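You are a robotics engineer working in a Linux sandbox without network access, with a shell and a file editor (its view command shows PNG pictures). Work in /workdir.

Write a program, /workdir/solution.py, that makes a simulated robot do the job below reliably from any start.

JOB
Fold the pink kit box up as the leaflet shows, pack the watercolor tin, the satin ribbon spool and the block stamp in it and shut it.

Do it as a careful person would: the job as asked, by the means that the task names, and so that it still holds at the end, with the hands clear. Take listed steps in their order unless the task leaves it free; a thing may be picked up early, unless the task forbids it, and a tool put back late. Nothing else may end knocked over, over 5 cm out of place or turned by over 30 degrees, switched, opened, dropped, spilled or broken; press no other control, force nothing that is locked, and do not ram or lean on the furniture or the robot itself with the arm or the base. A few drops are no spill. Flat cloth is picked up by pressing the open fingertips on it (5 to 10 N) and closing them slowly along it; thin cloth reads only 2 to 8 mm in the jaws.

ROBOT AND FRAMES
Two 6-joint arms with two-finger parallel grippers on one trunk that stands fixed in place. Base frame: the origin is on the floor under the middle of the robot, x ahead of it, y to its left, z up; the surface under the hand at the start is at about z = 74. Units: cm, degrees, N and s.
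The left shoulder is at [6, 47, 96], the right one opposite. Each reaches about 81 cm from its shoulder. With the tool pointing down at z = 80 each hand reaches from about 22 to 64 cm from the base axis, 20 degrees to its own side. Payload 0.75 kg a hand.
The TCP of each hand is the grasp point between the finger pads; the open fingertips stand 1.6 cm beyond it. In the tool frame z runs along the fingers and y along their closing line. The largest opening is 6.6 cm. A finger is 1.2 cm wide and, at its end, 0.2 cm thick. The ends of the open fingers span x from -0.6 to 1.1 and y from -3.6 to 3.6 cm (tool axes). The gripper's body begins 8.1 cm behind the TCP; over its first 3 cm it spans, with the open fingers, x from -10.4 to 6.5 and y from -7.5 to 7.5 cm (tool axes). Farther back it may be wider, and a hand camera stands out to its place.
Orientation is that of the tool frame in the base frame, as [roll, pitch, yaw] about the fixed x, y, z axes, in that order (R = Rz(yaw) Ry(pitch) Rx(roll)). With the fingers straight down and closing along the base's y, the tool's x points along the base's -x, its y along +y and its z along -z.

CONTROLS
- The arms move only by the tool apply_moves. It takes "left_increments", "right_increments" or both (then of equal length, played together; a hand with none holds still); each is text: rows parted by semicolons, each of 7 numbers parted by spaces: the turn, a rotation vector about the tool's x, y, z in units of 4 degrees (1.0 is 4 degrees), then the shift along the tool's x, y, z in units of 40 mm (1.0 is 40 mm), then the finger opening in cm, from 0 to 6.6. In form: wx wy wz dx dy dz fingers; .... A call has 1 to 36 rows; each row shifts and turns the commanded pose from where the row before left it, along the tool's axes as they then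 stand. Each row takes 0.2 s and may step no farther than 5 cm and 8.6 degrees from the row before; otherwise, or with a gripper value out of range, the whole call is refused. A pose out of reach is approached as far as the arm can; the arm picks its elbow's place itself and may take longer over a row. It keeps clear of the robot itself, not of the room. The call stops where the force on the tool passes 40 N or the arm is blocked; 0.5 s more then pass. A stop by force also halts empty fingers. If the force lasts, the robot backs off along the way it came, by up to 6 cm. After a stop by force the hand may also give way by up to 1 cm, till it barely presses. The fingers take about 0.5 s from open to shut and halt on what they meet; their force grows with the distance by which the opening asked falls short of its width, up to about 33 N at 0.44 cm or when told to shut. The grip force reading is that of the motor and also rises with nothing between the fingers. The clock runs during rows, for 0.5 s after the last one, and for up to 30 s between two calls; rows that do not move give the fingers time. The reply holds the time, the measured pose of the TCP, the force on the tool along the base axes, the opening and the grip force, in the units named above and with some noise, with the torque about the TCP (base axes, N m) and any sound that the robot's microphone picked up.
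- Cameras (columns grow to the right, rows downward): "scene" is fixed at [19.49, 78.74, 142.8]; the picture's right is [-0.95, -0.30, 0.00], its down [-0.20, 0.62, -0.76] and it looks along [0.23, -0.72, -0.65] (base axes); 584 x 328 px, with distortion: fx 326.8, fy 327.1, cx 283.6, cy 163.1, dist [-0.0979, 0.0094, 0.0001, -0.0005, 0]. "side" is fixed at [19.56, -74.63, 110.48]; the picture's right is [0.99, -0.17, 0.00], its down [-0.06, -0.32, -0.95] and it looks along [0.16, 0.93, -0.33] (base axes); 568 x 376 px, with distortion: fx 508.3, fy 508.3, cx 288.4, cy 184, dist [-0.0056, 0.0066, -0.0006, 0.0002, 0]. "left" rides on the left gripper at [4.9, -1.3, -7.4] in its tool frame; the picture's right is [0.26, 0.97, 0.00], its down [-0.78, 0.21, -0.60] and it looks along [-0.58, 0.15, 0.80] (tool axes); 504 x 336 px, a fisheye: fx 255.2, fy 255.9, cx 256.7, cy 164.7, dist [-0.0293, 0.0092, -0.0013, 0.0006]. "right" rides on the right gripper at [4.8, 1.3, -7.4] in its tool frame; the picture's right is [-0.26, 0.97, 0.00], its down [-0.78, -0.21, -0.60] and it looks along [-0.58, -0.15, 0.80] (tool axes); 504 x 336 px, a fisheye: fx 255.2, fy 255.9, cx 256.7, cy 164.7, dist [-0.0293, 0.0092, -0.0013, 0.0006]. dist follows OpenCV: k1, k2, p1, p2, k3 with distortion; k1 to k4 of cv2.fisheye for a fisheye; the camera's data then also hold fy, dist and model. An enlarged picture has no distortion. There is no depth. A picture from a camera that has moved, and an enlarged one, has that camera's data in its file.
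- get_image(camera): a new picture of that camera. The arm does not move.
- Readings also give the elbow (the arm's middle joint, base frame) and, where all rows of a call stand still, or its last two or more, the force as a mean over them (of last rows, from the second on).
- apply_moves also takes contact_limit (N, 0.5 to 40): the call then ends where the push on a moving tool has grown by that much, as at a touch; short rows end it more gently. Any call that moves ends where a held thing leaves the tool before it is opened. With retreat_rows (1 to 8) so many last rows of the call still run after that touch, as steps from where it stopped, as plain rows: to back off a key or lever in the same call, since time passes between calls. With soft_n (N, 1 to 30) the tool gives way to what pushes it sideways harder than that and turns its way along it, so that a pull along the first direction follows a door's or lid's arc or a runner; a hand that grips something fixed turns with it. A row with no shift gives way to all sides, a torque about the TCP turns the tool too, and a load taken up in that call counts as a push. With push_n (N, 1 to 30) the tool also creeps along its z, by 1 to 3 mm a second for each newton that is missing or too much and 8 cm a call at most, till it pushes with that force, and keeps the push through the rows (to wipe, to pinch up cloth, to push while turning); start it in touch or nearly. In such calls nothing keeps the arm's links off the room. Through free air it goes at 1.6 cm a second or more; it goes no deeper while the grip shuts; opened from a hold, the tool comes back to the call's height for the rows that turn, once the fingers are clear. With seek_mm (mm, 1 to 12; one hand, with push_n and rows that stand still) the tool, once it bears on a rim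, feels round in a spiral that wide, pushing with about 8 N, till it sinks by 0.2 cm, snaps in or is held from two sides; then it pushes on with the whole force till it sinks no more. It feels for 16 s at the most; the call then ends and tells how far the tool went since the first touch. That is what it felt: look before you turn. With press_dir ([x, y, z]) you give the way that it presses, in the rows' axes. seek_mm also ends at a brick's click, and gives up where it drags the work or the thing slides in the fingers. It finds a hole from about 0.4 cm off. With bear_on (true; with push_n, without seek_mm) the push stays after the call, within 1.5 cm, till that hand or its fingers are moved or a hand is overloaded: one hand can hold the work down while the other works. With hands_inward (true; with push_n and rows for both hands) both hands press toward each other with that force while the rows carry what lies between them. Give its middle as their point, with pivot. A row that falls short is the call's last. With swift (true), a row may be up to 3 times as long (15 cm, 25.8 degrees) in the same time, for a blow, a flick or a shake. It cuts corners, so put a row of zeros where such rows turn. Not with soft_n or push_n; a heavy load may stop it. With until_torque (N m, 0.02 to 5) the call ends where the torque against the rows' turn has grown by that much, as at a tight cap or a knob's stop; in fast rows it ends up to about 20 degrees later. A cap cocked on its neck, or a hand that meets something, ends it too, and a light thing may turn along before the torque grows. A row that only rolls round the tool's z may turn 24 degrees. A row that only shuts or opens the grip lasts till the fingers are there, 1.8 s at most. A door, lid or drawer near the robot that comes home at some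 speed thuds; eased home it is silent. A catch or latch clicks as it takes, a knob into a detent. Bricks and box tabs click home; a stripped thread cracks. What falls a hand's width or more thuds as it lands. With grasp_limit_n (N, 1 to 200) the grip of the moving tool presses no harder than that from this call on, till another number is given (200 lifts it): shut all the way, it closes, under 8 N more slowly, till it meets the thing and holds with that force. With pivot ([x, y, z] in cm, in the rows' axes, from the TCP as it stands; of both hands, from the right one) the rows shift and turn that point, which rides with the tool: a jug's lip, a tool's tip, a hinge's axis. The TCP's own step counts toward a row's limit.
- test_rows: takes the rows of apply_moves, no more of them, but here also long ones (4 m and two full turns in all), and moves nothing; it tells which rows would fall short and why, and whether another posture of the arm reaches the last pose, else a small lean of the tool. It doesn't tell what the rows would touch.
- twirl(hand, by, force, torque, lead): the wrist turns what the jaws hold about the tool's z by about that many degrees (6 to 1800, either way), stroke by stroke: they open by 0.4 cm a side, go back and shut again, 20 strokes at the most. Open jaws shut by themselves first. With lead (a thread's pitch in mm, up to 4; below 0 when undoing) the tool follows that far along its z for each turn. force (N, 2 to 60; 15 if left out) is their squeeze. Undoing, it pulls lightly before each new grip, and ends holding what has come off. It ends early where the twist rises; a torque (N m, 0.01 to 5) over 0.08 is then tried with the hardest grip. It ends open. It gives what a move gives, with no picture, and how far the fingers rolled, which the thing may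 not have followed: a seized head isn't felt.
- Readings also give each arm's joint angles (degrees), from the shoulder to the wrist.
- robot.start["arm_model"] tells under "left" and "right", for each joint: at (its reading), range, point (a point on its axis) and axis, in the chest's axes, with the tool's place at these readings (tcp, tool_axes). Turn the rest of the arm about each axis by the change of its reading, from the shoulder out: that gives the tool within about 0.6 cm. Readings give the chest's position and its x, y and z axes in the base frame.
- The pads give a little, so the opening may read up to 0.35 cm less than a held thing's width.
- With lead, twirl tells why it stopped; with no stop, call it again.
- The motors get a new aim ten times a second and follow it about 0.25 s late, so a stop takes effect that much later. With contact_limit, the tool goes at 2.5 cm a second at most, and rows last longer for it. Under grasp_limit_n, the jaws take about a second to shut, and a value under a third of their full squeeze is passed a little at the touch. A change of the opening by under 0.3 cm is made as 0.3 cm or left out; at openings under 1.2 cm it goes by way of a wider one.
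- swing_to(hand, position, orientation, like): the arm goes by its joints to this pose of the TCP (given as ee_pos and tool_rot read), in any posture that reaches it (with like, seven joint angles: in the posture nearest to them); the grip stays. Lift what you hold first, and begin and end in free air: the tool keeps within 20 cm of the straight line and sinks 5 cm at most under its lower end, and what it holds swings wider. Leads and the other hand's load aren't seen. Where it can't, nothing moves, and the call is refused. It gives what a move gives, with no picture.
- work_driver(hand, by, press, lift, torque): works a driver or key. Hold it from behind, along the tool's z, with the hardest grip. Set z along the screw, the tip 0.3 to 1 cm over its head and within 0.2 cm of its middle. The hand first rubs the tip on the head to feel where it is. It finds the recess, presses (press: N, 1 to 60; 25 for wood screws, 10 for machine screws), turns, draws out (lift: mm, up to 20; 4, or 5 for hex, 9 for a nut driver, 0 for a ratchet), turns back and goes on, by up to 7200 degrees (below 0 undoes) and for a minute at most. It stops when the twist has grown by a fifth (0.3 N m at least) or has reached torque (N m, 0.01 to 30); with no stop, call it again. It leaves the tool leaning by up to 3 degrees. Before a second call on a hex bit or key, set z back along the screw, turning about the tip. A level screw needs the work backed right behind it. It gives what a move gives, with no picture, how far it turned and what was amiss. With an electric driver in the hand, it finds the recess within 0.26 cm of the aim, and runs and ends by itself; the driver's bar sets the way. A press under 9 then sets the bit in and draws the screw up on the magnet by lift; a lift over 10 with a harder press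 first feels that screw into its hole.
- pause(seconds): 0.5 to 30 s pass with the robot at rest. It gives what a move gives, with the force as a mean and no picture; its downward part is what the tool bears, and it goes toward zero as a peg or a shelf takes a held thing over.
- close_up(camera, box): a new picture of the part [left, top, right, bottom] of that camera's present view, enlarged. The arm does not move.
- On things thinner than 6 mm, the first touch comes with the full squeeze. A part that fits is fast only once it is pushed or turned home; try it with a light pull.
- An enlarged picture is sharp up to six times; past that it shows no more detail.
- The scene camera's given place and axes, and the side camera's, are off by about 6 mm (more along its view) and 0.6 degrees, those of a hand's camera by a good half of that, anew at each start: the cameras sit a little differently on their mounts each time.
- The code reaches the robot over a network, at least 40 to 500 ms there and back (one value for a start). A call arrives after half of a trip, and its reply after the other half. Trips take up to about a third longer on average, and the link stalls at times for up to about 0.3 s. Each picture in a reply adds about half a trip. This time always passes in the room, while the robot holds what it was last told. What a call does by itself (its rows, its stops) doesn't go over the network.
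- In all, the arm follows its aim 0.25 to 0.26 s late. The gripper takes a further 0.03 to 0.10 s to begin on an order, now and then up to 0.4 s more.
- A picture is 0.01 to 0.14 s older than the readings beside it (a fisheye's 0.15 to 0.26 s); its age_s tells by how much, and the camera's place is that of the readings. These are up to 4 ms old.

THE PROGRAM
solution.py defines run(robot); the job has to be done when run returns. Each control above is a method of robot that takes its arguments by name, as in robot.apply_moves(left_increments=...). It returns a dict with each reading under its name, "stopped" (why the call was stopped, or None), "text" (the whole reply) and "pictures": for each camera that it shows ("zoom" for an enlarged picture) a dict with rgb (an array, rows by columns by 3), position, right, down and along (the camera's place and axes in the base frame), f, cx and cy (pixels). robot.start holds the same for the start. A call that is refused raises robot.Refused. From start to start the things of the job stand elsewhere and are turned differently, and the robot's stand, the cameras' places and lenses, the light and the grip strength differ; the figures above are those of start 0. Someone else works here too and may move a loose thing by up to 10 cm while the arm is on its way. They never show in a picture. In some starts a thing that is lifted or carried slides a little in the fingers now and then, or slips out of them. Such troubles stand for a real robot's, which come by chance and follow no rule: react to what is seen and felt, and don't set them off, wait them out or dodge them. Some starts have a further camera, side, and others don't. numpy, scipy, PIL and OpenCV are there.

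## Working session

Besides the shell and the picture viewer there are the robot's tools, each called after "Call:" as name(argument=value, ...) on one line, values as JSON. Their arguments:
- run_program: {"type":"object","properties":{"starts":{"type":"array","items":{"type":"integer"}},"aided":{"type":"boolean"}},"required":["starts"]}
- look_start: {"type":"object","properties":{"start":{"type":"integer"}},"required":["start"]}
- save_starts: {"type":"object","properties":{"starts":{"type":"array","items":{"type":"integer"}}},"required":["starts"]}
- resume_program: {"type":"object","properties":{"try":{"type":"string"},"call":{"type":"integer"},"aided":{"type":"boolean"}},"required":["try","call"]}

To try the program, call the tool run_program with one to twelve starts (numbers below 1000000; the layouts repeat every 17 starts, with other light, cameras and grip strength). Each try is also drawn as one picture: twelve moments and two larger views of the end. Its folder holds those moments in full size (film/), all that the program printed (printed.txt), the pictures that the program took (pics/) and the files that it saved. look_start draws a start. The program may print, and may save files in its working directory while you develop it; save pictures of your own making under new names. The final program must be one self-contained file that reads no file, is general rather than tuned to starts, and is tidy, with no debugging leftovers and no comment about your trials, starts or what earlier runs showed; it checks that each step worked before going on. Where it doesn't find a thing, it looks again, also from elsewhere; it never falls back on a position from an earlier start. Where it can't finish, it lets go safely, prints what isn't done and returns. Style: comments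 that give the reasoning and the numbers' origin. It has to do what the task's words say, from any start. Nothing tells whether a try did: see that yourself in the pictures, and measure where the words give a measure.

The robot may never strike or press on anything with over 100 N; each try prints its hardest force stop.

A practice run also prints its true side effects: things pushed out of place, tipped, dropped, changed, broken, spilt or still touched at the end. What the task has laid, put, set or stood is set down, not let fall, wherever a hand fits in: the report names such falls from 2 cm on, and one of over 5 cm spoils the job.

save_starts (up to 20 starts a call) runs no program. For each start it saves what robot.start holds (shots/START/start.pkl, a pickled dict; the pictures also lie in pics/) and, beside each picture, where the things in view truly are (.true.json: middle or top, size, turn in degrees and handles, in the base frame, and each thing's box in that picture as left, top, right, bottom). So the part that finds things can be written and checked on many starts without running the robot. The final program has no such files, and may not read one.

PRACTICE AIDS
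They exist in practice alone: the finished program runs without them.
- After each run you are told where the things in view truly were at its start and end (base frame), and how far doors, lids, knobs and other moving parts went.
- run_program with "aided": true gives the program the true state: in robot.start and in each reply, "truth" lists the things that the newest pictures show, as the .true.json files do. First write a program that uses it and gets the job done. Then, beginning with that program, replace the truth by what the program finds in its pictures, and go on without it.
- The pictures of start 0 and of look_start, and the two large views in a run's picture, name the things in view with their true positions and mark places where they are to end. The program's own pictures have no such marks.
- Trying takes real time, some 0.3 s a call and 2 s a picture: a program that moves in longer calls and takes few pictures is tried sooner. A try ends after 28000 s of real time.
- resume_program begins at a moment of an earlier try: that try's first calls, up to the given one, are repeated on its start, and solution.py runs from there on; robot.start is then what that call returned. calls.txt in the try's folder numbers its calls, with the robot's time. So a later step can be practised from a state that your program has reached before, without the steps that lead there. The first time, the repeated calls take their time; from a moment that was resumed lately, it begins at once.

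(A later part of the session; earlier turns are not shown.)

```bash
cd /workdir && cat src/c_arm.py
```

```text
# ---------------------------------------------------------------- one arm: where it is, how to aim it

DOWN = np.diag([-1.0, 1.0, -1.0])      # fingers down, closing along the base's y
TIP = vec(0.33, 0, 1.6)                # middle of the fingers' end edge, in the tool frame
WRIST = vec(0, 0, -20)                 # where the last three joints meet, in the tool frame
ARM_LENGTH = 58.0                      # shoulder to wrist, with the elbow still a little bent
OPEN = 6.6
STIFFNESS = vec(0.85, 4.0, 4.0, 1.3, 0.7, 0.18)      # N m for a degree that a joint trails its command


class Trouble(Exception):
    """The job cannot go on."""


class Slipped(Trouble):
    """A carried thing has left the fingers."""


def gravity_torque(tool, points, axes):
    """N m on each joint, from rough link masses (kg); the filters scale it to the real arm."""
    masses = [(1, 0.8, 0.3 * points[1] + 0.7 * points[2]), (2, 0.32, (points[2] + points[3]) / 2),
              (3, 0.41, (points[3] + points[4]) / 2), (4, 0.12, (points[4] + points[5]) / 2),
              (5, 0.6, apply(tool, (-1.5, 0, -11)))]
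    lever = np.zeros((6, 3))
    for link, m, p in masses:
        lever[:link + 1] += m * (p - points[:link + 1])
    return -0.0981 * (axes[:, 0] * lever[:, 1] - axes[:, 1] * lever[:, 0])


def lean_and_twist(R):
    """An orientation as a lean of the fingers from straight down (rotation vector) after a twist."""
    axis = np.cross(-Z, R[:, 2])
    lean = unit(axis) * np.degrees(np.arctan2(np.linalg.norm(axis), -R[2, 2]))
    return np.r_[lean, yaw_of(from_rotvec(-lean) @ R @ DOWN.T)]


def carried(r):
    """Takes a shift and turn about a point to the shift and turn of the point r away from it."""
    K = np.eye(6)
    K[:3, 3:] = np.radians(np.cross(np.eye(3), r)).T
    return K


def nudged(T, e):
    """T shifted by e[:3] and turned by e[3:] about its own origin, in base axes."""
    return frame(from_rotvec(e[3:6]) @ T[:3, :3], T[:3, 3] + e[:3])


class Arm:
    """Two linear models stand between a wish and a command, both learnt while working.

    The true hand differs from its reading by offsets of the tool, the foot and the joints and by
    flex under weight (`offsets`, kept by the Tracker). The reading trails the command by each
    joint's friction, by sag and by what is unknown of the first command (`lag`, kept here).
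    """
    OFFSET_SD = np.r_[0.4, 0.4, 0.4, 0.7, 0.7, 3.0, 0.4, 0.4, 0.4, 0.4, 0.4, 0.4,
                      0.8, 0.8, 0.8, 2.0, 2.0, 0.1, 0.2, 0.8, 0.8, 0.5]

    def __init__(self, start, side):
        self.side, self.chain = side, Chain(start, side)
        self.offsets = np.zeros(len(self.OFFSET_SD))
        self.mount = np.eye(4)          # error of the camera's seat, in the tool frame
        self.q = self.chain.q0
        self.update(start)
        self.gap = OPEN
        # Dead bands (degrees), first command's error, sag (degrees per N m), local bias.
        self.lag = np.r_[0.09, 0.78, 0.35, 0.12, 0.18, 0.13, np.zeros(6), 0.15, 0.1, 0.55, 0.45, -0.2, np.zeros(6)]
        self.lag_cov = np.diag(np.r_[0.04, 0.12, 0.12, 0.08, 0.08, 0.06, np.zeros(6),
                                     0.04, 0.1, 0.5, 0.5, 0.7, [0.1] * 6] ** 2)
        self.touching = False
        self.restart()
        self.give_up()

    def update(self, reply):
        s = self.side
        self.read = frame(Rotation.from_euler("xyz", reply[s + "_tool_rot"], degrees=True).as_matrix(),
                          reply[s + "_ee_pos"])
        self.q = self.chain.ik(self.read, np.array(reply[s + "_joint angles"])[Chain.USED], 3)[0]
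        self.opening = reply[s + "_finger_gap"]
        self.force = np.array(reply[s + "_force"], float)

    def offset_basis(self, q):
        T, J = self.chain.jacobian(q)
        g = gravity_torque(*self.chain.links(q))
        return np.hstack([np.kron(np.eye(2), T[:3, :3]), carried(T[:3, 3] - self.chain.points[1]),
                          J[:, :5], (J * g)[:, 1:]])

    def true(self):
        """Where the tool truly is."""
        return nudged(self.read, self.offset_basis(self.q) @ self.offsets)

    def solve(self, pose, q):
        """Joint readings at which the tool truly has this pose, and the miss."""
        for _ in range(2):
            e = self.offset_basis(q) @ self.offsets
            q, miss = self.chain.ik(frame(from_rotvec(-e[3:]) @ pose[:3, :3], pose[:3, 3] - e[:3]), q)
        return q, miss

    def way_to(self, point):
        """The level direction from the shoulder to a point, and how far that is."""
        away = (point - self.chain.points[1]) * (1, 1, 0)
        return unit(away), np.linalg.norm(away)

    def in_reach(self, pose):
        """The pose, drawn level toward the shoulder as far as it is beyond the arm's length."""
        wrist = apply(pose, WRIST)
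        way, far = self.way_to(wrist)
        most = np.sqrt(max(ARM_LENGTH ** 2 - (wrist[2] - self.chain.points[1, 2]) ** 2, 0))
        return shifted(pose, min(most - far, 0) * way)

    def strain(self, pose):
        """A cost for the posture at this pose: stretched, near a joint's end, or with the wrist
        straight, where it would spin. Infinite where the pose is out of easy reach."""
        away = apply(pose, WRIST) - self.chain.points[1]
        spin, azimuth = lean_and_twist(pose[:3, :3])[3], np.degrees(np.arctan2(away[1], away[0]))
        if np.linalg.norm(away) > ARM_LENGTH or abs(spin) > 140:
            return np.inf
        s = self.chain.axes[0, 2]
        q, miss = self.chain.ik(pose, (s * azimuth, 30, 80, 0, 60, np.clip(s * (azimuth - spin), -170, 170)), 12)
        if miss > 0.1 or not (q[1] < 68 and 12 < q[4] < 115 and abs(q[3]) < 85 and abs(q[5]) < 160):
            return np.inf
        return max(45 - q[2], 0) / 10 + max(35 - q[4], 0) / 10 + abs(q[5]) / 90

    def lag_basis(self, q, friction):
        T, J = self.chain.jacobian(q)
        g = gravity_torque(*self.chain.links(q))
        soft_inverse = np.linalg.solve(J.T @ J + 2e-3 * np.eye(6), J.T)
        return np.hstack([-np.diag(friction), soft_inverse @ carried(T[:3, 3] - self.anchor),
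                          np.diag(g)[:, 1:], np.eye(6)])

    def row(self, pose, gap, load):
        """The row that brings the tool truly to pose; commands lead by the lag and by the load."""
        q, miss = self.solve(pose, self.q_wish)
        if miss > 0.3:
            raise Trouble("the %s hand cannot reach %s" % (self.side, np.round(pose[:3, 3], 1)))
        step = q - self.q_wish
        lead = self.chain.jacobian(q)[1].T @ (load * vec(1, 1, 1, *[np.pi / 180] * 3)) * 0.573 / STIFFNESS
        self.friction = np.clip(self.friction + (step + 0.2 * (lead - self.lead)) / 0.12, -1, 1)
        self.load, self.lead = load, lead
        self.lag_cov[17:, 17:] += np.eye(6) * 0.0012 * np.abs(step).max()
        self.q_cmd = q + lead - self.lag_basis(q, self.friction) @ self.lag
        new = self.chain.fk(self.q_cmd)
        x = untwist(inv(self.cmd) @ new)
        x /= max(1.0, np.linalg.norm(x[:3]) / 4.9, np.linalg.norm(x[3:]) / 8.5)
        self.cmd, self.q_wish, self.wish, self.gap = self.cmd @ twist(x), q, pose, gap
        return " ".join("%.5f" % v for v in (*x[3:] / 4, *x[:3] / 4, gap))

    def learn_lag(self):
        """After a move through free air, the lag that was left tells the model's terms."""
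        H = self.lag_basis(self.q, self.friction)
        noise = np.diag(0.07 ** 2 + ((1 - np.abs(self.friction)) * self.lag[:6]) ** 2)
        K = self.lag_cov @ H.T @ np.linalg.inv(H @ self.lag_cov @ H.T + noise)
        self.lag = self.lag + K @ (self.q - self.q_cmd - H @ self.lag)
        self.lag_cov = self.lag_cov - K @ H @ self.lag_cov

    def restart(self):
        """At the start and after a stop, the command is the one that just bears the arm where it is."""
        self.anchor = self.read[:3, 3].copy()
        self.friction = np.zeros(6)     # the side of its dead band that each joint is on, -1 to 1
        self.lag[6:12] = self.lag_cov[6:12, :] = self.lag_cov[:, 6:12] = 0
        self.lag_cov[6:12, 6:12] = np.diag([0.25, 0.25, 0.4, 0.7, 0.7, 0.4]) ** 2
        self.cmd = self.chain.fk(self.q - self.lag_basis(self.q, self.friction) @ self.lag)

    def give_up(self):
        """The wish becomes the pose where the tool is, with no load."""
        self.q_wish, self.wish = self.q.copy(), self.true()
        self.load = np.zeros(6)         # what the tool is asked to exert: N and N cm about the TCP
        self.lead = np.zeros(6)         # the joints' lead that exerts it
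```

```bash
cd /workdir && cat src/h_job.py; cat dev/z1.py
```

```text
# ---------------------------------------------------------------- the job

# Where the box lies for each part of the work: the narrow strip that both hands reach.
FOR_FOLDING = flat_pose(40, 5, TABLE_Z + HALF, 0)
FOR_PACKING = flat_pose(39.5, -3.5, TABLE_Z + HALF, 0)


class Job(Packer):
    def angle(self, name):
        return self.track.angles[name]

    def look_round(self):
        """Finds the blank, learns from it how the hands and cameras truly sit, and finds the things."""
        for side, arm in self.arms.items():
            mount = seat_camera(arm, self.first[side])
            if mount is not None:
                arm.mount = mount
        found = self.find_box(list(self.first.values()))
        if found.share() < 0.5:
            self.rest(self.left, self.right)
            found = self.find_box([self.picture(name) for name in self.first])
        if found.share() < 0.5:
            raise Trouble("the box is not to be found")
        self.adopt(found)
        self.rest(self.left, self.right)
        self.see(self.left, self.right)
        for arm, v in ((self.left, 4), (self.right, -10)):
            for height, swing in ((16, -50), (9, 0), (12, 50)):
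                if self.look_at(arm, apply(self.track.box, (0, v, 0)), height, swing):
                    self.see(arm)
            self.rest(arm)
        self.survey(list(SIZE))

    def calibrate(self):
        """Looks at the blank from postures like those of the work: position, fingers, closing line."""
        left = (((-4, 16, 16), (0, 0, -1), (0, 1, 0)), ((2, 14, 10), (0.3, -0.3, -1), (-1, 0.5, 0)),
                ((-6, 22, 12), (-0.3, 0.1, -1), (0, 1, 0)), ((-2, 14, 10), (0.1, -0.4, -1), (1, 0.1, 0)))
        right = (((-6, -14, 16), (0, 0.2, -1), (0, 1, 0)), ((-4, -14, 10), (0, 0.3, -1), (1, 0.5, 0)),
                 ((0, -12, 12), (0.3, 0.5, -1), (0, 1, 0)), ((-2, -12, 10), (0.1, 0.4, -1), (-1, 0.1, 0)))
        for pair in zip(left, right):
            self.play(*[Path(arm).to(self.at(p, vec(*z), vec(*y))).wait(1)
                        for arm, (p, z, y) in zip((self.left, self.right), pair)])
            self.see(self.left, self.right)

    def lay_out(self, within=1.0):
        """Draws the blank to its place. It takes two fingertips far apart to turn it."""
        for _ in range(6):
            start = self.track.box
            cm, deg = gap_between(start, FOR_FOLDING)
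            there = cm < within and deg < 3.5 * within
            v = -3 if self.angle("front") > 5 else -12 if self.angle("inner") > 5 else -17.5     # on what is still flat
            spots = {self.left: vec(0, 21, HALF), self.right: vec(0, v, HALF)}
            goal = FOR_FOLDING
            if any(self.pressing(arm, apply(start, spot), apply(goal, spot)) is None for arm, spot in spots.items()):
                spots, goal = {self.left: vec(0, 5, HALF)}, shifted(start, 0.6 * (goal - start)[:3, 3])
            self.clear_way([blend(start, goal, s) for s in np.linspace(0, 1, 7)] + [FOR_FOLDING])
            if there:
                return
            self.rest(*[arm for arm in self.arms.values() if arm not in spots or abs(arm.wish[1, 3]) < 15])
            self.slide(goal, spots)
            self.see(*spots)
        raise Trouble("the blank does not slide to its place")

    def bend(self, arm, name, least, move, *arguments):
        """Makes a move, and once more if need be, till its fold is seen to stay at the least angle."""
        for _ in range(2):
            before = self.angle(name)
            if before < least:
                self.tries[name] += 1
                move(arm, name, *arguments)
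                self.see(arm, **{name: (min(before, 0) - 7, least + 15)})
        if self.angle(name) < least:
            raise Trouble("the fold %s does not stay" % name)

    def make_ready(self):
        self.lay_out()
        self.rest(self.left, self.right)
        self.calibrate()

    def break_creases(self):
        self.lay_out()
        self.make_room(self.left)
        self.bend(self.right, "inner", 12, self.pinch_up, -1.8, leaning(18, -X), Y, 46)     # the rim takes 10 degrees
        self.make_room(self.right)
        self.bend(self.left, "sideR", 12, self.pinch_up, 5.5, leaning(12, Y), X, 40)
        self.bend(self.left, "sideL", 12, self.pinch_up, 4, leaning(8, Y), X, 40)

    def sides(self):
        self.lay_out()
        self.make_room(self.left)
        self.hold(self.right, (0, -5.5), 27)
        for name in ("sideR", "sideL"):
            self.bend(self.left, name, 84, self.fold_over, 4, leaning(22, Y), X, 157)
        self.make_room(self.left)
        self.let_go(self.right)

    def make_room(self, arm):
        s = 1 if arm is self.left else -1
        self.play(Path(arm).over(self.at((-2, s * 18, 14), leaning(20, s * Y), self.closing(arm)), 14))

    def front_ears(self):
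        self.lay_out()
        self.make_room(self.right)
        self.hold(self.left, (0, 5), 33)
        for name in ("frontearR", "frontearL"):
            self.bend(self.right, name, 80, self.fold_ear)

    def judge_roll(self):
        """The rolled wall is pink before pink, which leaves its three folds vague. But only a few
        states can come about: upright, sprung back after the whole roll or a part, or not rolled."""
        self.make_room(self.right)
        views, fits = self.see(self.right, front=(30, 90)), []
        for state in ((90, 72, 107), (51, 53, 64), (50, 57, 40), (43, 2, 18)):
            guess = self.track.copy()
            for name, angle in zip(("front", "rim", "inner"), state):
                guess.expect_fold(name, angle, 3)
            fits.append(guess.fitted(views))
        self.adopt(max(fits, key=Tracker.score))

    def front_wall(self):
        if not self.left.touching:
            self.lay_out(within=3)
            self.make_room(self.right)
            self.hold(self.left, (0, 5), 33)
        for name in ("sideL", "sideR", "frontearL", "frontearR", "inner"):      # the wall will hide the ears
            del self.tries[name]
        self.bend(self.right, "front", 33, lambda arm, _: self.raise_front(arm))
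        for _ in range(4):
            if self.tries["roll"]:
                self.judge_roll()
            if self.angle("front") < 80:
                self.heard = ""
                self.roll_in(self.right)
            else:
                self.play(Path(self.right).over(self.astride(1.2, 7.5), 9, gap=3.4).to(self.astride(1.2, 1.2), 6), free=False)
            self.tries["roll"] += 1
            self.work_tabs(self.right)
            self.press_rim(self.right)
            if "click" in self.heard:
                break
        else:
            raise Trouble("the tabs do not click home")
        for name in HINGES:
            if name.startswith(("side", "front", "rim", "inner")):
                self.track.expect_fold(name, {"rim": 84, "inner": 95.5}.get(name, 90), LOCKED)
                del self.tries[name]
        self.let_go(self.left)

    def take_box(self, goal):
        if not self.right.touching:
            self.rest(self.left)
            self.hold_front(self.right)
        for _ in range(3):
            cm, deg = gap_between(self.track.box, goal)
            if cm < 0.8 and deg < 3:
                break
            self.carry(self.right, goal)
            self.see(self.left)

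    def back_ears(self):
        self.take_box(FOR_FOLDING)
        for name in ("backearR", "backearL"):
            self.bend(self.left, name, 78, self.fold_ear)

    def lift_lid(self):
        self.bend(self.left, "back", 24, lambda arm, _: self.raise_back(arm, self.right, 17.8 if self.angle("flap") < 15 else 11.5))

    def bend_lid_parts(self):
        self.take_box(FOR_FOLDING)
        self.lift_lid()
        for name in ("wingL", "wingR"):
            self.bend(self.left, name, 30, self.bend_wing)
        self.bend(self.left, "flap", 40, lambda arm, _: self.bend_flap(arm))

    def crease_wings(self):
        self.take_box(FOR_FOLDING)
        self.play(Path(self.right).to(self.right.wish, push=-20 * Z, rows=3), free=False)
        for name in ("wingR", "wingL"):
            self.bend(self.left, name, 88, self.fold_over, 2.1, leaning(0, Y), X, 160)

    def open_for_packing(self):
        if self.angle("back") < 24:
            self.take_box(FOR_FOLDING)
            self.lift_lid()
            self.play(Path(self.left).by(10 * Z))
        self.take_box(FOR_PACKING)
        self.play(Path(self.right).to(self.right.wish, rows=2).grip(3, 3).by(7 * Z))
        self.see(self.left, self.right)

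    def fill(self):
        for name in PACKED:
            if name not in self.packed:
                self.pack(name)

    def shut(self):
        def ajar():
            return 180 - self.angle("back") - self.angle("lid")
        self.see(self.left, self.right)
        self.tries["lid"] += 1
        if ajar() < 15:
            self.press_lid(self.right)
        else:
            cm, deg = gap_between(self.track.box, FOR_PACKING)
            if cm > 2.5 or deg > 8:
                self.open_for_packing()
            self.shut_lid(self.left, self.right)
        self.rest(self.left, self.right)
        for name in ("back", "lid", "flap", "wingL", "wingR"):
            self.track.expect_fold(name, 90, 2)
        self.see(self.left, self.right, lid=(30, 90))
        if ajar() > 3:
            raise Trouble("the lid does not stay shut")

    def steps(self):
        return [("find the box and the things", self.look_round), ("lay the blank out", self.make_ready),
                ("break the creases", self.break_creases),
                ("fold the sides up", self.sides), ("fold the front ears in", self.front_ears),
                ("roll the front wall in", self.front_wall), ("fold the back ears in", self.back_ears),
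                ("bend the wings and the flap", self.bend_lid_parts), ("crease the wings", self.crease_wings),
                ("raise the back wall", self.open_for_packing), ("pack the things", self.fill),
                ("shut the lid", self.shut)]

    def attempt(self, step):
        """After a mishap the hands clear away, the box is measured anew, and the step goes on
        from what is seen to be done."""
        for tries in range(4):
            try:
                if tries:
                    self.take_stock()
                step()
                return True
            except (Trouble, self.robot.Refused) as why:
                print("Trouble:", why)
            self.withdraw()
        return False

    def take_stock(self):
        """Any fold that has been begun, or that of a move cut short, may be other than expected."""
        if self.things:
            self.see(self.left, self.right, **{name: (-49, 105) for name in HINGES if name in self.tries})


def run(robot):
    job = Job(robot)
    steps = job.steps()
    while steps and job.attempt(steps[0][1]):
        steps.pop(0)
    print("Not done: " + "; ".join(what for what, _ in steps) if steps else "The box is packed and shut.")
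DRY = 'DRY' in globals() and DRY
class Dev(Job):
    def note(self, *words):
        if DRY: return
        if words[1] is None: return
        if words[1] == 'tabs': return wall(self, words[0]) if 'rim' in TRUTH else 0
        if SNAPS and re.search(SNAPS, '%s %s' % words[:2]):
            pts = [[u, v, z] for u in (-13, 13) for v in (-20, 14) for z in (0, 10)]
            if words[1] in ('flap', 'wingL', 'wingR', 'back'): pts = [[u, v, z] for u in (-14, 14) for v in (-9, 30) for z in (0, 18)]
            if words[1] == 'lid': pts = [[u, v, z] for u in (-10, 10) for v in (-11, 11) for z in (0, 16)]
            snap(self, CAM if CAM in self.first else 'scene', words[0], pts)
        print('   .', *words, tr())
    def withdraw(self):
        print('   TROUBLE at call', self.ncall, tr())
        for a in self.arms.values(): print('  ', a.side, 'tip', tip_in_box(self, a), 'gap', a.opening, 'F', a.force, 'q', np.round(a.q))
        for c in self.first: snap(self, c, 'trouble')
        super().withdraw()
    def picture(self, name):
        v = super().picture(name); v.file = self.ncall, name; return v
    def zoom(self, name, points):
        v = super().zoom(name, points); v.file = self.ncall, 'zoom'; return v
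    def seen(self, views, best):
        _os.makedirs('s', exist_ok=True); d = _dump(self); d['first'] = {}
        _pk.dump(([{k: x for k, x in _slim(v).items()} for v in views], d), open('s/%03d_see.pk' % self.ncall, 'wb')) if KEEP else 0
        if 'pink kit box' not in TRUTH: return print('   see[%d] %.2f' % (self.ncall, best.share()), best.box[:2, 3], round(yaw_of(best.box), 1), ' '.join('%s=%d' % (n, a) for n, a in best.angles.items() if abs(a - self.__dict__.setdefault('was', {}).get(n, 0)) > 4 and not self.was.update({n: a})))
        t = TRUTH['pink kit box']; p = best.box; e = np.r_[p[:2, 3] - t['centre'][:2], wrap(yaw_of(p) - t['yaw'])]
        bad = ['%s %.0f not %.0f' % (n, a, TRUTH[n]['now']) for n, a in best.angles.items() if n in TRUTH and 'old' not in TRUTH[n] and abs(a - TRUTH[n]['now']) > 5]
        news = tr().split('tilt')[1][3:]; jump = np.abs(e - getattr(self, 'err', e * 0)); self.err = e
        if bad or news and KEEP or best.share() < 0.8 or max(jump[:2]) > 0.25 or jump[2] > 1.5:
            print('   see[%d] %.2f' % (self.ncall, best.share()), t['centre'][:2], t['yaw'], 'err', e, news, '!!' * bool(bad), ', '.join(bad))
    def spotted(self, name, found):
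        t = TRUTH.get(name); s, p = found[0] if found else (0, None)
        e = None if p is None or t is None else np.r_[p[:2, 3] - t['centre'][:2], wrap(yaw_of(p) - t['yaw'], 180) * (name != SPOOL)]
        if s < 0.8 or e is not None and (max(abs(e[:2])) > 0.5 or abs(e[2]) > 4): print('   spot[%d] %s %.2f' % (self.ncall, name[-5:], s), e, t and t['centre'])
    def move_thing(self, arm, name, grip, width, goal):
        a = self.things[name][:2, 3]; r = super().move_thing(arm, name, grip, width, goal)
        t = TRUTH.get(name); print('   move', arm.side, name[-5:], a, 'lean %.0f' % np.degrees(np.arccos(-grip[2, 2])), '->', goal[:2, 3], round(wrap(yaw_of(goal), 180)), t and (t['centre'], t['yaw'], t['tilt']), r); return r
    def draw_near(self, arm, name):
        a = self.things[name][:2, 3]; super().draw_near(arm, name); t = TRUTH.get(name)
        print('   draw', arm.side, name[-5:], a, '->', self.things[name][:2, 3], t and (t['centre'], t['yaw']))
if DRY:
    class Dev(Dev):
        def see(self, *a, **k): pass
        def picture(self, name): return self.first[name]
        def zoom(self, name, points): return self.first[name]
        def map_table(self, view): self.table += 1
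        def spot(self, name, arm, foot): return True
        def press_rim(self, arm): super().press_rim(arm); self.heard = 'click'
        def check_grip(self, *a): pass
        def candidates(self, name, *a):
            t = TRUTH[name]; self.things[name] = flat_pose(*t['centre'][:2], 74, t['yaw']); return [(1, self.things[name])]
def run(robot):
    if FROM: b = restore(Dev, robot, *FROM)
    else: _truth(robot.start); b = Dev(robot)
    stages(b, [(f.__name__, f) for _, f in b.steps()], FROM and FROM[1], TO)
```

```bash
cd /workdir && cat src/e_bot.py src/f_fold.py
```

```text
# ---------------------------------------------------------------- moving

class Path:
    """Rows for one hand, 0.2 s apart: true poses, openings, and the load that the tool exerts."""

    def __init__(self, arm):
        self.arm, self.rows = arm, []
        self.pose, self.gap, self.load = arm.wish, arm.gap, arm.load

    def to(self, pose, speed=14.0, spin=35.0, push=None, at=TIP, gap=None, rows=1):
        """The tool's point `at` goes straight (cm/s, degrees/s), and ends pushing with `push` (N)."""
        a, b = (np.r_[apply(T, at), lean_and_twist(T[:3, :3])] for T in (self.pose, pose))
        n = max(int(max(np.linalg.norm((b - a)[:3]) / speed, np.linalg.norm((b - a)[3:]) / spin) / 0.2) + 1, rows)
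        load = np.zeros(6) if push is None else np.r_[push, np.cross(pose[:3, :3] @ at, push)]
        gap = self.gap if gap is None else gap
        for s in np.arange(1, n + 1) / n:
            x = a + s * (b - a)         # never through a twist of 180 degrees, where the wrist ends
            T = frame(from_rotvec(x[3:6]) @ rot(Z, x[6]) @ DOWN, x[:3]) @ frame(p=-at)
            self.rows.append((T, self.gap + s * (gap - self.gap), self.load + s * (load - self.load)))
        self.pose, self.gap, self.load = pose, gap, load
        return self

    def through(self, poses, speed=4.0, spin=30.0):
        for pose in poses:
            self.to(pose, speed, spin)
        return self

    def over(self, pose, height, gap=None):
        """Up to that height of the fingertips, across, and down to pose."""
        def raised(T):
            return self.arm.in_reach(shifted(T, max(TABLE_Z + height - apply(T, TIP)[2], 0) * Z))
        return self.to(raised(self.pose)).to(raised(pose), gap=gap).to(pose, 10)

    def by(self, shift, speed=10.0):
        return self.to(shifted(self.pose, shift), speed)

    def grip(self, gap, rows=0):
        self.gap = gap
        return self.wait(rows)

    def wait(self, rows):
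        self.rows += [(self.pose, self.gap, self.load)] * rows
        return self


def tool(point, z, y, finger=0.0):
    """Tool pose with the fingers along z, closing as nearly along y as can be, and their end at point.
    finger is the place along the closing line of the fingertip that is meant (0: their middle)."""
    z = unit(z)
    y = unit(y - z * np.dot(y, z))
    R = np.column_stack([np.cross(y, z), y, z])
    return frame(R, point - R @ (TIP + finger * Y))


def hand(point, z, y, finger=0.0):
    """As tool(), but where the 0.96 cm long end edge slants, its lower corner has the point's height."""
    T = tool(point, z, y, finger)
    return shifted(T, 0.48 * abs(T[2, 0]) * Z)


def leaning(deg, toward):
    """The fingers' direction when the hand leans from the upright toward that level direction."""
    return -np.cos(np.radians(deg)) * Z - np.sin(np.radians(deg)) * unit(toward)


def cis(deg):
    return np.cos(np.radians(deg)), np.sin(np.radians(deg))


class Bot:
    def __init__(self, robot):
        self.robot = robot
        self.arms = {side: Arm(robot.start, side) for side in ("left", "right")}
        self.left, self.right = self.arms["left"], self.arms["right"]
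        self.track = Tracker(self.arms)
        self.heard = ""
        self.first = {name: View(data, name, self.arms.get(name)) for name, data in robot.start["pictures"].items()}

    def call(self, name, **arguments):
        reply = getattr(self.robot, name)(**arguments)
        self.heard += "".join(re.findall("heard:.*", reply["text"]))
        if "left_ee_pos" in reply:
            for arm in self.arms.values():
                arm.update(reply)
        return reply

    def play(self, *paths, free=True, carrying=False, **options):
        """Runs the paths together. free: the hands end in free air, so that their lag can be learnt."""
        count = max(len(p.rows) for p in paths)
        for p in paths:
            p.wait(count - len(p.rows))
            if not p.arm.touching:
                p.arm.q_wish = p.arm.q
        done, playing = 0, list(paths)
        while done < count:
            part = range(done, done + -(-(count - done) // -(-(count - done) // 36)))
            plans = [copy.copy(p.arm) for p in playing]     # a row out of reach must leave the arms as they are
            rows = {a.side + "_increments": ";".join(a.row(*p.rows[i]) for i in part) for a, p in zip(plans, playing)}
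            for a, p in zip(plans, playing):
                vars(p.arm).update(vars(a))
            reply = self.call("apply_moves", **rows, **options)
            short = re.search(".*out of reach.*", reply["text"])
            done, why = part.stop, short.group() if short else reply["stopped"]
            if not why:
                continue
            for arm in self.arms.values():
                arm.restart()
            row = re.search(r"row (\d+)", why)
            lost = row and "left the tool" in why
            if carrying or not lost:        # card that gives way in the fingers ends a call too
                for p in paths:
                    p.arm.give_up()
                raise (Slipped if lost else Trouble)("a move was stopped: " + why)
            done = min(part.start + int(row.group(1)), count - 2)
            idle = [arm for arm in self.arms.values() if all(p.arm is not arm for p in paths)]
            playing = list(paths) + [Path(arm).wait(count) for arm in idle]       # a holding hand presses anew
            for p in playing:
                p.arm.q_wish, p.arm.lead = p.arm.q, np.zeros(6)
        for p in paths:
            p.arm.touching = not free
            if free:
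                p.arm.learn_lag()
        return reply

    def settle(self, arm, pose=None, within=0.08, tries=4):
        """Small moves through free air until the fingertips are where they are wished."""
        pose = arm.wish if pose is None else pose
        for _ in range(tries):
            if np.linalg.norm(apply(arm.true(), TIP) - apply(pose, TIP)) < within:
                break
            self.play(Path(arm).to(pose).wait(1))

    def picture(self, name):
        return View(self.call("get_image", camera=name)["pictures"][name], name, self.arms.get(name))

    def zoom(self, name, points):
        """An enlarged picture of a fixed camera that holds these points."""
        full = self.first[name]
        px = full.project(points)
        lo = np.clip(px.min(0) - 4, 0, (full.w - 20, full.h - 20))
        box = [float(v) for v in (*lo, *np.clip(px.max(0) + 4, lo + 19, (full.w, full.h)))]
        return View(self.call("close_up", camera=name, box=box)["pictures"]["zoom"], name)


# ---------------------------------------------------------------- folding

REACH = {"side": 6.23, "wing": 5.43, "inner": 5.98}       # from hinge to free edge
FORK = 6.0
SHOULDER_WAY = {"left": Y, "right": -Y}


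def kind(name):
    return name.rstrip("LR")


def set_after(fold):
    """The angle that a crease keeps after it has been held at this one for some seconds."""
    return 0.585 * fold


class Folder(Watcher):
    def __init__(self, robot):
        super().__init__(robot)
        self.tries = Counter()      # how often each fold has been tried

    def at(self, point, z, y, finger=0.0):
        """hand(), with the point and the directions in the box frame."""
        return self.track.box @ hand(vec(*point), z, y, finger)

    def along(self, direction):
        return self.track.box[:3, :3] @ direction

    def hinge_of(self, name, shift):
        """A point on a hinge whose parent lies flat, and the way out from it (box frame)."""
        p = PANELS[name]
        return p.hinge + shift * np.abs(p.axis), np.cross(Z, p.axis)

    def come_to(self, *aims):
        """Hands come to their poses, (arm, pose, opening) each, and see that the box is still there."""
        before = self.track.box
        self.play(*[Path(arm).over(pose, 10, gap=gap).wait(1) for arm, pose, gap in aims])
        self.see(*[aim[0] for aim in aims])
        if gap_between(before, self.track.box)[0] > 1.5:
            raise Trouble("the box has been moved")

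    def hold(self, arm, spot, lean, force=15.0):
        """Shut fingertips press the board on the table."""
        def pose(up=0.0):
            return self.at((*spot, HALF + up), leaning(lean, SHOULDER_WAY[arm.side]), -self.closing(arm))
        self.come_to((arm, pose(3), 0))
        self.play(Path(arm).to(pose(0.3), 4).wait(1))
        self.play(Path(arm).to(pose(), 1.5).to(pose(), push=-force * Z, rows=3).wait(1), free=False)

    def closing(self, arm):
        """The closing line across the box that has the hand's camera look toward its middle."""
        return X if arm.side == "left" else -X

    def insist(self, arm, pose, way, tries=5):
        """The soft arm falls short against a load: aim on by as much as is missing along way."""
        for _ in range(tries):
            missing = np.dot(apply(pose, TIP) - apply(arm.true(), TIP), way)
            self.note("insist", None, missing)
            if missing < 0.1:
                break
            p = Path(arm)
            p.pose = shifted(p.pose, min(missing, 0.6) * way)
            self.play(p.wait(2), free=False)

    def let_go(self, arm, height=10.0):
        p = Path(arm).to(arm.wish, rows=2)
        self.play(p.by(max(TABLE_Z + height - apply(p.pose, TIP)[2], 0) * Z))

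    def pressing(self, arm, start, end):
        """The easiest pose in which shut fingertips press at start and can go on to end; or None."""
        way, _ = arm.way_to(start)
        poses = [hand(start, leaning(lean, -way), np.cross(Z, way)) for lean in (10, 20, 30, 40)]
        costs = [arm.strain(T) + arm.strain(shifted(T, end - start)) for T in poses]
        return poses[np.argmin(costs)] if min(costs) < np.inf else None

    def slide(self, goal, spots):
        """Fingertips press on the blank, each hand's at its spot, and draw it over the table to goal."""
        start = self.track.box
        poses = {arm: self.pressing(arm, apply(start, spot), apply(goal, spot)) for arm, spot in spots.items()}

        def pose(arm, s, up=0.0):
            return shifted(poses[arm], apply(blend(start, goal, s), spots[arm]) - apply(start, spots[arm]) + up * Z)
        self.come_to(*[(arm, pose(arm, 0, 3), 0) for arm in spots])
        self.play(*[Path(arm).to(pose(arm, 0, 0.3), 4).wait(1) for arm in spots])
        paths = [Path(arm).to(pose(arm, 0), 1.5).to(pose(arm, 0), push=-7 * Z, rows=3) for arm in spots]
        cm, deg = gap_between(start, goal)
        for s in np.linspace(0, 1, int(cm + 0.4 * deg) + 3):
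            for p in paths:
                way = unit(pose(p.arm, s + 0.01)[:3, 3] - pose(p.arm, s)[:3, 3])
                p.to(pose(p.arm, s), 100, push=3 * way - 7 * Z)
        self.play(*[p.wait(2).to(p.pose, rows=2).by(10 * Z).grip(OPEN, 3) for p in paths])
        self.track.place_box(goal, 1, 3)

    def pinch_up(self, arm, name, shift, lean, y, roll):
        """Lifts a flat panel. The outer fingertip slides over the table till it pushes the free edge,
        which leaves the inner one just behind the crease. That presses down, the fingers take the
        panel by its width, and the hand rolls about the crease. The grip is light: a pad that is
        squeezed in by as much as the board is thick jumps over the edge."""
        hinge, out = self.hinge_of(name, shift)
        s, length, axis = np.sign(np.dot(y, out)), REACH[kind(name)], PANELS[name].axis
        span = min(length + 0.37, OPEN)
        outer, inner = TIP + s * span / 2 * Y, TIP - s * span / 2 * Y

        def at_edge(tilt, clear):
            edge = hinge + (length + clear) * out - HALF * Z
            return self.track.box @ turn_about(edge, axis, -tilt) @ hand(edge, lean, y, s * span / 2)

        def rolled(angle, gap=span - 0.1):
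            return turn_about(apply(flat, inner), self.along(axis), angle) @ flat @ frame(p=-s * (span - gap) / 2 * Y)
        self.come_to((arm, shifted(at_edge(6, 0.8), 2.5 * Z), span))
        self.settle(arm, shifted(at_edge(6, 0.8), 0.7 * Z), within=0.15, tries=3)
        self.play(Path(arm).to(at_edge(6, 0.8), 2).to(at_edge(6, -0.35), 2).wait(2), free=False)
        aim = np.zeros(3)
        for _ in range(6):      # a tip that is held well short rubs on the table, and pushing would dig it in
            short = np.dot(apply(arm.true(), outer) - apply(at_edge(6, -0.35), outer), self.along(out))
            if short < 0.12:
                break
            aim += 0.1 * Z if short > 0.4 else -short * self.along(out)
            self.play(Path(arm).to(shifted(at_edge(6, -0.35), aim)).wait(1), free=False)
        # Both tips bear at 2.3 degrees: the board's thickness over the span. Near the shoulder the
        # joints' friction adds so much to the force that is read, that a harder press would be stopped.
        flat = shifted(at_edge(2.3, -0.55), aim)
        press = -np.interp(arm.way_to(flat[:3, 3])[1], (45, 58), (12, 16)) * Z
        self.play(Path(arm).to(flat, at=outer, rows=3).to(flat, push=press, at=inner, rows=4).wait(1), free=False)
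        p = Path(arm).grip(length - 0.8).to(rolled(0), push=press, at=inner, rows=3).wait(3)
        for angle in np.linspace(0, roll, int(roll / 5) + 1)[1:]:
            p.to(rolled(angle), push=press, at=inner)
        self.play(p.wait(12), free=False, grasp_limit_n=(9, 7, 5)[self.tries[name] % 3])
        self.note("pinch", name, arm.opening)
        p = Path(arm).grip(OPEN).to(rolled(roll, OPEN), rows=3).wait(1)
        self.play(p.by(3 * Z).to(shifted(rolled(0, OPEN), 7 * Z)), grasp_limit_n=200)
        self.track.expect_fold(name, 18, 3)

    def fold_over(self, arm, name, shift, lean, y, fold, hold=35):
        """The outer finger takes a raised panel by its edge and carries it round to the angle fold.

        A wing is so far from the holding hand that a level push would turn the box. There the pad
        is tilted over the edge and bears down on it, so that the lid's friction on the table holds.
        """
        hinge, out = self.hinge_of(name, shift)
        s, length, wing = np.sign(np.dot(y, out)), REACH[kind(name)], kind(name) == "wing"
        start, rest = self.track.angles[name], set_after(fold)

        def along_panel(angle):
            return rot(PANELS[name].axis, angle) @ out

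        def pose(angle, tilted, clear=0.0):
            tilt, gap = (np.interp(angle, (60, 85, 125, 160), (25, 45, 45, 8)), 3) if tilted else (0, OPEN)
            bite = np.interp(angle, (60, 125, 160), (0.9, 1.1, 1.4)) if tilted else 1.4
            tip = length * along_panel(angle) + HALF * along_panel(angle - 90) - bite * along_panel(max(angle, 90 + tilt))
            tip[2] = max(tip[2], -0.05)
            pose = self.at(hinge + tip + clear * out, rot(PANELS[name].axis, tilt) @ lean, y, s * gap / 2)
            return dict(pose=pose, gap=gap, at=TIP + s * gap / 2 * Y)
        first = pose(start, wing, 0.9)
        p = Path(arm).over(first["pose"], 9, gap=first["gap"])
        for angle in np.linspace(start, fold, int((fold - start) / 7) + 2):
< truncated lines 303-314 >
...       self.track.expect_fold(name, rest, 4)
        if not wing:        # its ears have met the flat walls on the way, which bent them back
            for end in ("front", "back"):
                self.track.expect_fold(end + "ear" + name[-1], -42, 5)

    def fold_ear(self, arm, name, fold=153.0):
        """The outer finger sweeps the ear round, low and with its upright pad, so that the side wall
        does not tip in. Then it goes outside that wall and backs it while the inner one creases the ear."""
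        s, e = (1 if name.endswith("R") else -1), (1 if name.startswith("back") else -1)
        y, lean, height, radius = self.closing(arm), leaning(42 if e > 0 else 33, e * Y), 1.6, 4.3
        tilt = np.tan(np.radians(90 - self.track.angles["side" + name[-1]]))

        def pose(angle, gap, finger, out=0.0):
            c, n = cis(angle)
            out += SIDE_U - radius * n + HALF * c - 0.2 * (finger * c < 0) * finger
            return self.at((s * out, e * (EAR_V + radius * c + HALF * n + 0.42), height), lean, y, finger * s * y[0] * gap / 2)

        def backed(angle, slack=0.0):
            gap = 2 * HALF + radius * cis(angle)[1] + slack
            return dict(pose=pose(angle, gap, -1), gap=gap)
        start = min(self.track.angles[name], 0) - 12
        wide = 6 * max(tilt, 0) - 2.2 * cis(start)[1]       # the leaning finger must pass the ear's end too
        p = Path(arm).over(pose(start, 3 + wide, 1, wide), 9, gap=3 + wide)
        for angle in np.linspace(start, 98, 14):
            p.to(pose(angle, 3, 1), 5, push=self.along(vec(-s * cis(angle)[0], -e * cis(angle)[1], 0)), gap=3)
        p.to(pose(98, 0.6, 1), gap=0.6, rows=3).wait(2).to(pose(84, 0.6, -1), 3).to(**backed(84, 1.0), rows=6).wait(1)
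        arc = [(95, 0.4), (105, 0.1), (115, 0), (125, 0), (135, 0), (145, 0), (fold, 0)]
        for angle, slack in arc:
            p.to(**backed(angle, slack), speed=4, rows=2)
        self.play(p.wait(20), free=False)
        self.note("ear", name, arm.opening)
        p = Path(arm)       # a side wall that is pushed out stays out, so the hand keeps leaning on it
        for angle, slack in [(a, 0) for a, _ in arc[-2::-1]] + [(85, 0), (72, 1.2)]:
            p.to(**backed(angle, slack), speed=8, push=self.along(-0.7 * s * X * (angle > 90)))
        self.play(p.by(6.5 * Z))
        self.track.expect_fold(name, set_after(fold), 4)

    def raise_front(self, arm, top=72.0):
        """The lower finger hooks under the inner wall's edge and stands the whole front up."""
        lean, bent = leaning(35, -Y), self.track.angles["inner"]

        def pose(front):
            frames = panel_frames(dict(self.track.angles, front=front, rim=0.3 * front, inner=bent + 0.3 * front))
            tip = apply(frames["inner"], (0, -19.0, -HALF))
            edge = apply(frames["inner"], (0, -20.6, -HALF))
            tip[2] = max(min(tip[2], edge[2] - 2.2), -0.05) if front < 35 else tip[2]
            tip[1] = min(tip[1], edge[1] + 0.7 * (edge[2] - tip[2])) if front < 35 else tip[1]
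            return self.at(tip, lean, Y, -OPEN / 2)
        p = Path(arm).over(shifted(pose(0), self.along(-2.5 * Y)), 9, gap=OPEN)
        self.play(p.through([pose(f) for f in np.linspace(0, top, 15)], 7).wait(20), free=False)
        self.note("raised", "front")
        self.play(Path(arm).through([pose(f) for f in np.linspace(top, 36, 6)], 8).by(self.along(-5.5 * lean)))
        for name, angle, sd in (("front", 42, 4), ("rim", 2, 1), ("inner", bent + 2, 2)):
            self.track.expect_fold(name, angle, sd)

    def on(self, name, point, z, x, finger=0.0, **angles):
        """tool() in the frame of a panel, at these fold angles."""
        return self.track.box @ panel_frames(dict(self.track.angles, **angles))[name] @ tool(vec(*point), z, np.cross(z, x), finger)

    def roll_in(self, arm):
        """The far fingertip stands the front up and rolls the inner wall down over the ears.

        Of two creases in a row, the one that bears more moment takes the whole fold. So the finger
        first pushes just past the rim, which folds that, and only then farther out on the inner wall.
        """
        def touch(front, rim, inner, r, lean, gap, clear=0.05):
            T = panel_frames(dict(a, front=front, rim=max(rim, a["rim"]), inner=max(inner, a["inner"])))["inner"]
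            tip = apply(T, (0, -WALL_V - HEIGHT - ROLL - r, -HALF - clear))
            return self.at(tip, leaning(lean, -Y), Y, gap / 2), self.along(T[:3, 2])
        a = self.track.angles
        pose, _ = touch(a["front"], a["rim"], a["inner"], 1.3, 62, 3, 1.2)
        p = Path(arm).by(self.along(-2 * Y)).grip(3).to(shifted(pose, self.along(-3 * Y))).to(pose, 4)
        for front in np.linspace(a["front"], 90, 6):
            pose, way = touch(front, 5, a["inner"] + 6, 1.3, 62, 3)
            p.to(pose, 4, push=1.5 * way)
        # The push is level at first: one that bears down on the steep board would slide to the crease.
        # Lean and opening keep the near fingertip 2 to 4 mm off the front wall, where it would stick.
        for rim, inner, r, lean, gap, forward, down in (
                (12, 24, 1.3, 62, 3, 4, 0), (25, 28, 1.2, 55, 3, 5, 1), (40, 31, 1.1, 50, 3, 4, 4), (55, 32, 1.0, 47, 3, 2, 7),
                (70, 32, 0.9, 42, 2.6, 0, 8), (85, 33, 0.9, 41, 2.6, -1, 7), (92, 35, 1.2, 35, 2.6, -2, 6.5),
                (92, 40, 2.2, 18, 3.1, -2, 4.5), (90, 50, 3.2, 8, 3.3, -1, 2), (90, 58, 4.5, 0, 3.5, -1, 1)):
            p.to(touch(90, rim, inner, r, lean, gap)[0], 2, push=self.along(vec(0, forward, -down)), gap=gap, rows=3).wait(1)
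        self.play(p.to(self.astride(2.9, 1.2), 2, gap=2.9, rows=3), free=False)

    def astride(self, gap, height):
        """The upright hand over the front wall, with the near fingertip on its outer face."""
        return self.at((0, -WALL_V - HALF - 0.05, height), -Z, Y, -gap / 2)

    def work_tabs(self, arm):
        """The tabs meet the floor 2 cm short of their slots and must ride up to get on, so the fingers
        rise as they shut. The slots leave only 1.4 mm of play: the fingers draw the wall down both
        while they squeeze and while they ease. Tells whether the wall has come upright."""
        squeezes = [0.8, 0.9]
        for _ in range(6):
            self.play(Path(arm).to(self.astride(1.0, 1.9), 2, gap=squeezes[0], rows=8).wait(2), free=False)
            self.note("squeezed", "tabs")
            p = Path(arm)
            if arm.opening < 1.0:
                squeezes.pop(0)
                p.to(self.astride(1.0, 1.5), 2, push=-12 * Z, rows=4).wait(2).grip(1.2, 3)
            self.play(p.to(p.pose, gap=2.0, rows=2).to(self.astride(1.6, 0.9), 3, rows=2), free=False)
            self.note("eased", "tabs")
            if not squeezes:
                return True
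        return False

    def press_rim(self, arm):
        pose = self.at((0, -7.0, HEIGHT + 0.25), leaning(15, -Y), Y)
        p = Path(arm).to(self.astride(1.2, 1.2), 3, gap=2.6, rows=2).by(7 * Z)
        self.play(p.to(shifted(pose, 1.5 * Z), gap=0, rows=4).to(shifted(pose, 0.4 * Z), 3).wait(2))
        self.settle(arm)
        self.play(Path(arm).to(shifted(pose, -0.2 * Z), 2, push=-14 * Z, rows=6).wait(3).to(pose, rows=2).by(2 * Z))
        self.note("pressed", "tabs")

    def hold_front(self, arm):
        """The hand takes the double wall and bears down on it."""
        self.come_to((arm, self.at((0, -7.3, 8.5), -Z, Y), 3))
        pose = self.at((0, -7.3, 3.0), -Z, Y)
        self.play(Path(arm).to(shifted(pose, 4.5 * Z), 5).to(pose, 5).wait(1))
        self.settle(arm)
        self.play(Path(arm).grip(0.5, 4).to(pose, push=-8 * Z, rows=3).wait(1), free=False)

    def carry(self, holder, goal):
        """The holding hand slides the box over the table."""
        move = goal @ inv(self.track.box)
        p = Path(holder).to(holder.wish, rows=2).to(move @ holder.wish, 6, 15).wait(2)
        self.play(p.to(p.pose, push=-8 * Z, rows=3).wait(1), free=False)
        self.track.place_box(goal, 1, 3)

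    def on_lid(self, back, lid, r, lean, clear=0.0):
        """The shut fingertips on the lid's outer face, r from its hinge."""
        F = panel_frames(dict(self.track.angles, back=back, lid=lid))["lid"]
        T = tool(apply(F, (0, WALL_V + HEIGHT + r, -HALF - clear)), leaning(lean, Y), X)
        return self.track.box @ shifted(T, -0.48 * abs(T[:3, 0] @ F[:3, 2]) * F[:3, 2])

    def raise_back(self, arm, holder, r, top=86.0):
        """The holding hand tips the box onto its front edge, which lifts the lid off the table;
        the other one goes under its far end, r from the hinge, and stands back wall and lid up."""
        def pose(back, out=0.0):
            return self.on_lid(back, 0.1 * back, r + out, np.interp(back, (10, 50), (50, 62)))
        level = holder.wish
        edge = apply(self.track.box, (0, -WALL_V - HALF, -HALF))
        self.play(Path(arm).over(pose(7, 8), 12, gap=0))
        self.play(Path(holder).to(turn_about(edge, self.along(X), 12) @ level, rows=6), free=False)
        self.play(Path(arm).to(pose(7), 8).to(pose(14), 8), free=False)
        self.note("hooked", "back")
        self.play(Path(holder).to(level, rows=6).to(level, push=-8 * Z, rows=2), free=False)
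        self.play(Path(arm).through([pose(f) for f in np.linspace(14, top, 16)], 10).wait(35), free=False)
        self.note("raised", "back")
        self.play(Path(arm).through([pose(f) for f in np.linspace(top, 25, 10)], 10).to(pose(25, 6)))
        self.track.expect_fold("back", 36, 5)

    def fork(self, back, lid, r, clear=0.0, behind=0.0):
        """The upper fingertip on the lid, r from its hinge, and the lower one behind the back wall."""
        F = panel_frames(dict(self.track.angles, back=back, lid=lid))["lid"]
        tip = apply(F, (0, WALL_V + HEIGHT + r, -HALF - clear))
        lean = min(np.degrees(np.arccos(np.clip((WALL_V + HALF + behind - tip[1]) / FORK, 0, 1))), 62)
        return self.at(tip, leaning(lean, Y), Y, -FORK / 2)

    def shut_lid(self, arm, helper):
        """One hand brings the lid over and backs the box; the other steadies it by the rim and then
        tucks the flap in, whose edge swings 1 cm wide of the front wall unless bent past 101 degrees."""
        def front(v, height):
            return self.at((0, v, height), leaning(57, -Y), Y)

        def on_flap(lid, flap, r, clear=0.0):
            F = panel_frames(dict(self.track.angles, back=90, lid=lid, flap=flap))["flap"]
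            return front(*apply(F, (0, WALL_V + HEIGHT + LID_LEN + r, -HALF - clear))[1:])

        def closing(lid, behind=0.0):
            return self.fork(90, lid, np.interp(lid, (58, 90), (5.3, 5.7)), -0.15, behind)
        back, bent = self.track.angles["back"], self.track.angles["flap"]
        rim = front(-7.1, HEIGHT + 0.3)
        self.play(Path(arm).over(self.fork(back - 8, 0, 21), 21, gap=FORK).to(self.fork(back - 8, 0, 12.8), 8),
                  Path(helper).over(shifted(rim, Z), 10, gap=0).wait(1))
        self.play(Path(helper).to(rim, 2).to(rim, push=-7 * Z, rows=3), free=False)
        p = Path(arm).through([self.fork(a, 0, np.interp(a, (62, 90), (12.8, 5.3))) for a in np.linspace(back, 90, 14)], 8)
        self.play(p.through([closing(a, 0.3) for a in np.linspace(0, 60, 13)], 4).wait(15), free=False)
        self.note("lid", "lid")
        p = Path(helper).to(rim, rows=2).to(front(-12.5, 8)).to(front(-12.5, 16)).to(on_flap(56, bent, 3.6, 1.5))
        self.play(p, Path(arm).wait(6).to(closing(60), rows=3), free=False)
        self.note("ready", "lid")
        self.play(Path(helper).through([on_flap(59, a, 3.6) for a in np.linspace(bent, 112, 9)], 4), free=False)
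        self.note("tuck", "lid")
        p, q = Path(arm), Path(helper)
        for a in np.linspace(60, 78, 10):
            p.to(closing(a), 100, 100, rows=2)
            q.to(on_flap(a - 1, 112, np.interp(a, (71, 78), (3.6, 2.1))), 100, 100, rows=2)
        self.play(p, q, free=False)
        self.note("tuck", "lid")
        self.play(Path(helper).to(front(-11, 10), 6).to(front(-18, 16)))
        self.note("tuck", "lid")
        self.play(Path(arm).through([closing(a) for a in np.linspace(78, 90, 6)], 3).wait(5), free=False)
        self.note("home", "lid")
        self.press_lid(helper)
        self.play(Path(arm).by(self.along(vec(0, 0.5, 1)), 1).by(8 * Z))

    def press_lid(self, arm):
        """Shut fingertips push the lid down just behind its flap till it is flush; friction holds it."""
        pose = self.at((0, -5.3, HEIGHT + HALF + 0.1), leaning(30, -Y), Y)
        self.play(Path(arm).over(shifted(pose, 3.5 * Z), 13, gap=0).wait(1))
        self.settle(arm)
        self.play(Path(arm).to(shifted(pose, Z), 2).to(pose, 1).wait(2), free=False)
        self.insist(arm, pose, -Z)
        self.play(Path(arm).wait(35), free=False)
        self.note("pressed", "lid", apply(arm.true(), TIP) - apply(pose, TIP))
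        self.play(Path(arm).by(2 * Z, 2).by(6 * Z))

    def bend_wing(self, arm, name, fold=112.0):
        """The fingers take a wing by its faces from the lid's far end and turn it about its crease."""
        s, (c, n) = (1 if name.endswith("R") else -1), cis(15)
        z = -vec(s * n, c, 0)

        def pose(angle, out=0.0):
            return self.on(name, vec(s * 11.8, 24.0, 0) - out * z, z, vec(s * c, -n, 0), **{name: angle})
        start, rest = self.track.angles[name] + 14, 0.53 * fold      # a flat grip is at the wrist's end
        up = 9 * self.on("lid", (0, 0, 0), Z, X)[:3, 2]
        p = Path(arm).by(up).to(shifted(pose(start, 5), up), gap=5).to(pose(start, 5)).to(pose(start), 6).wait(1)
        self.play(p.grip(0, 5).through([pose(a) for a in np.linspace(start, fold, 12)], 8).wait(10), free=False)
        self.note("bent", name, arm.opening)
        self.play(Path(arm).through([pose(a) for a in np.linspace(fold, rest, 6)], 8).grip(3, 3).to(pose(rest, 5), 8))
        self.track.expect_fold(name, rest, 5)

    def bend_flap(self, arm, fold=100.0):
        """The fingers shut on the flap and turn it about its crease while the lid goes down onto
        the table, which is to back it for the wings' hard creasing."""
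        def pose(back, angle, out=0.0):
            return self.on("flap", (0, 31.6 + out, 0), -Y, -X, back=back, lid=0, flap=angle)
        back = self.track.angles["back"]
        p = Path(arm)
        p.to(p.pose @ frame(p=-5 * Z)).to(pose(back, 0, 5), gap=OPEN).to(pose(back, 0), 6).wait(1).grip(0, 6)
        self.play(p.through([pose(max(back * (1 - a / 78), 0.3), a) for a in np.linspace(0, fold, 16)], 8).wait(30), free=False)
        self.note("bent", "flap", arm.opening)
        rest = set_after(fold)
        p = Path(arm).through([pose(0.3, a) for a in np.linspace(fold, rest, 6)], 8)
        self.play(p.grip(3, 3).to(pose(0.3, rest, out=7), 8))
        for name, angle in (("back", 2), ("lid", 0), ("flap", rest)):
            self.track.expect_fold(name, angle, 5)

    def note(self, *words):
        pass
```

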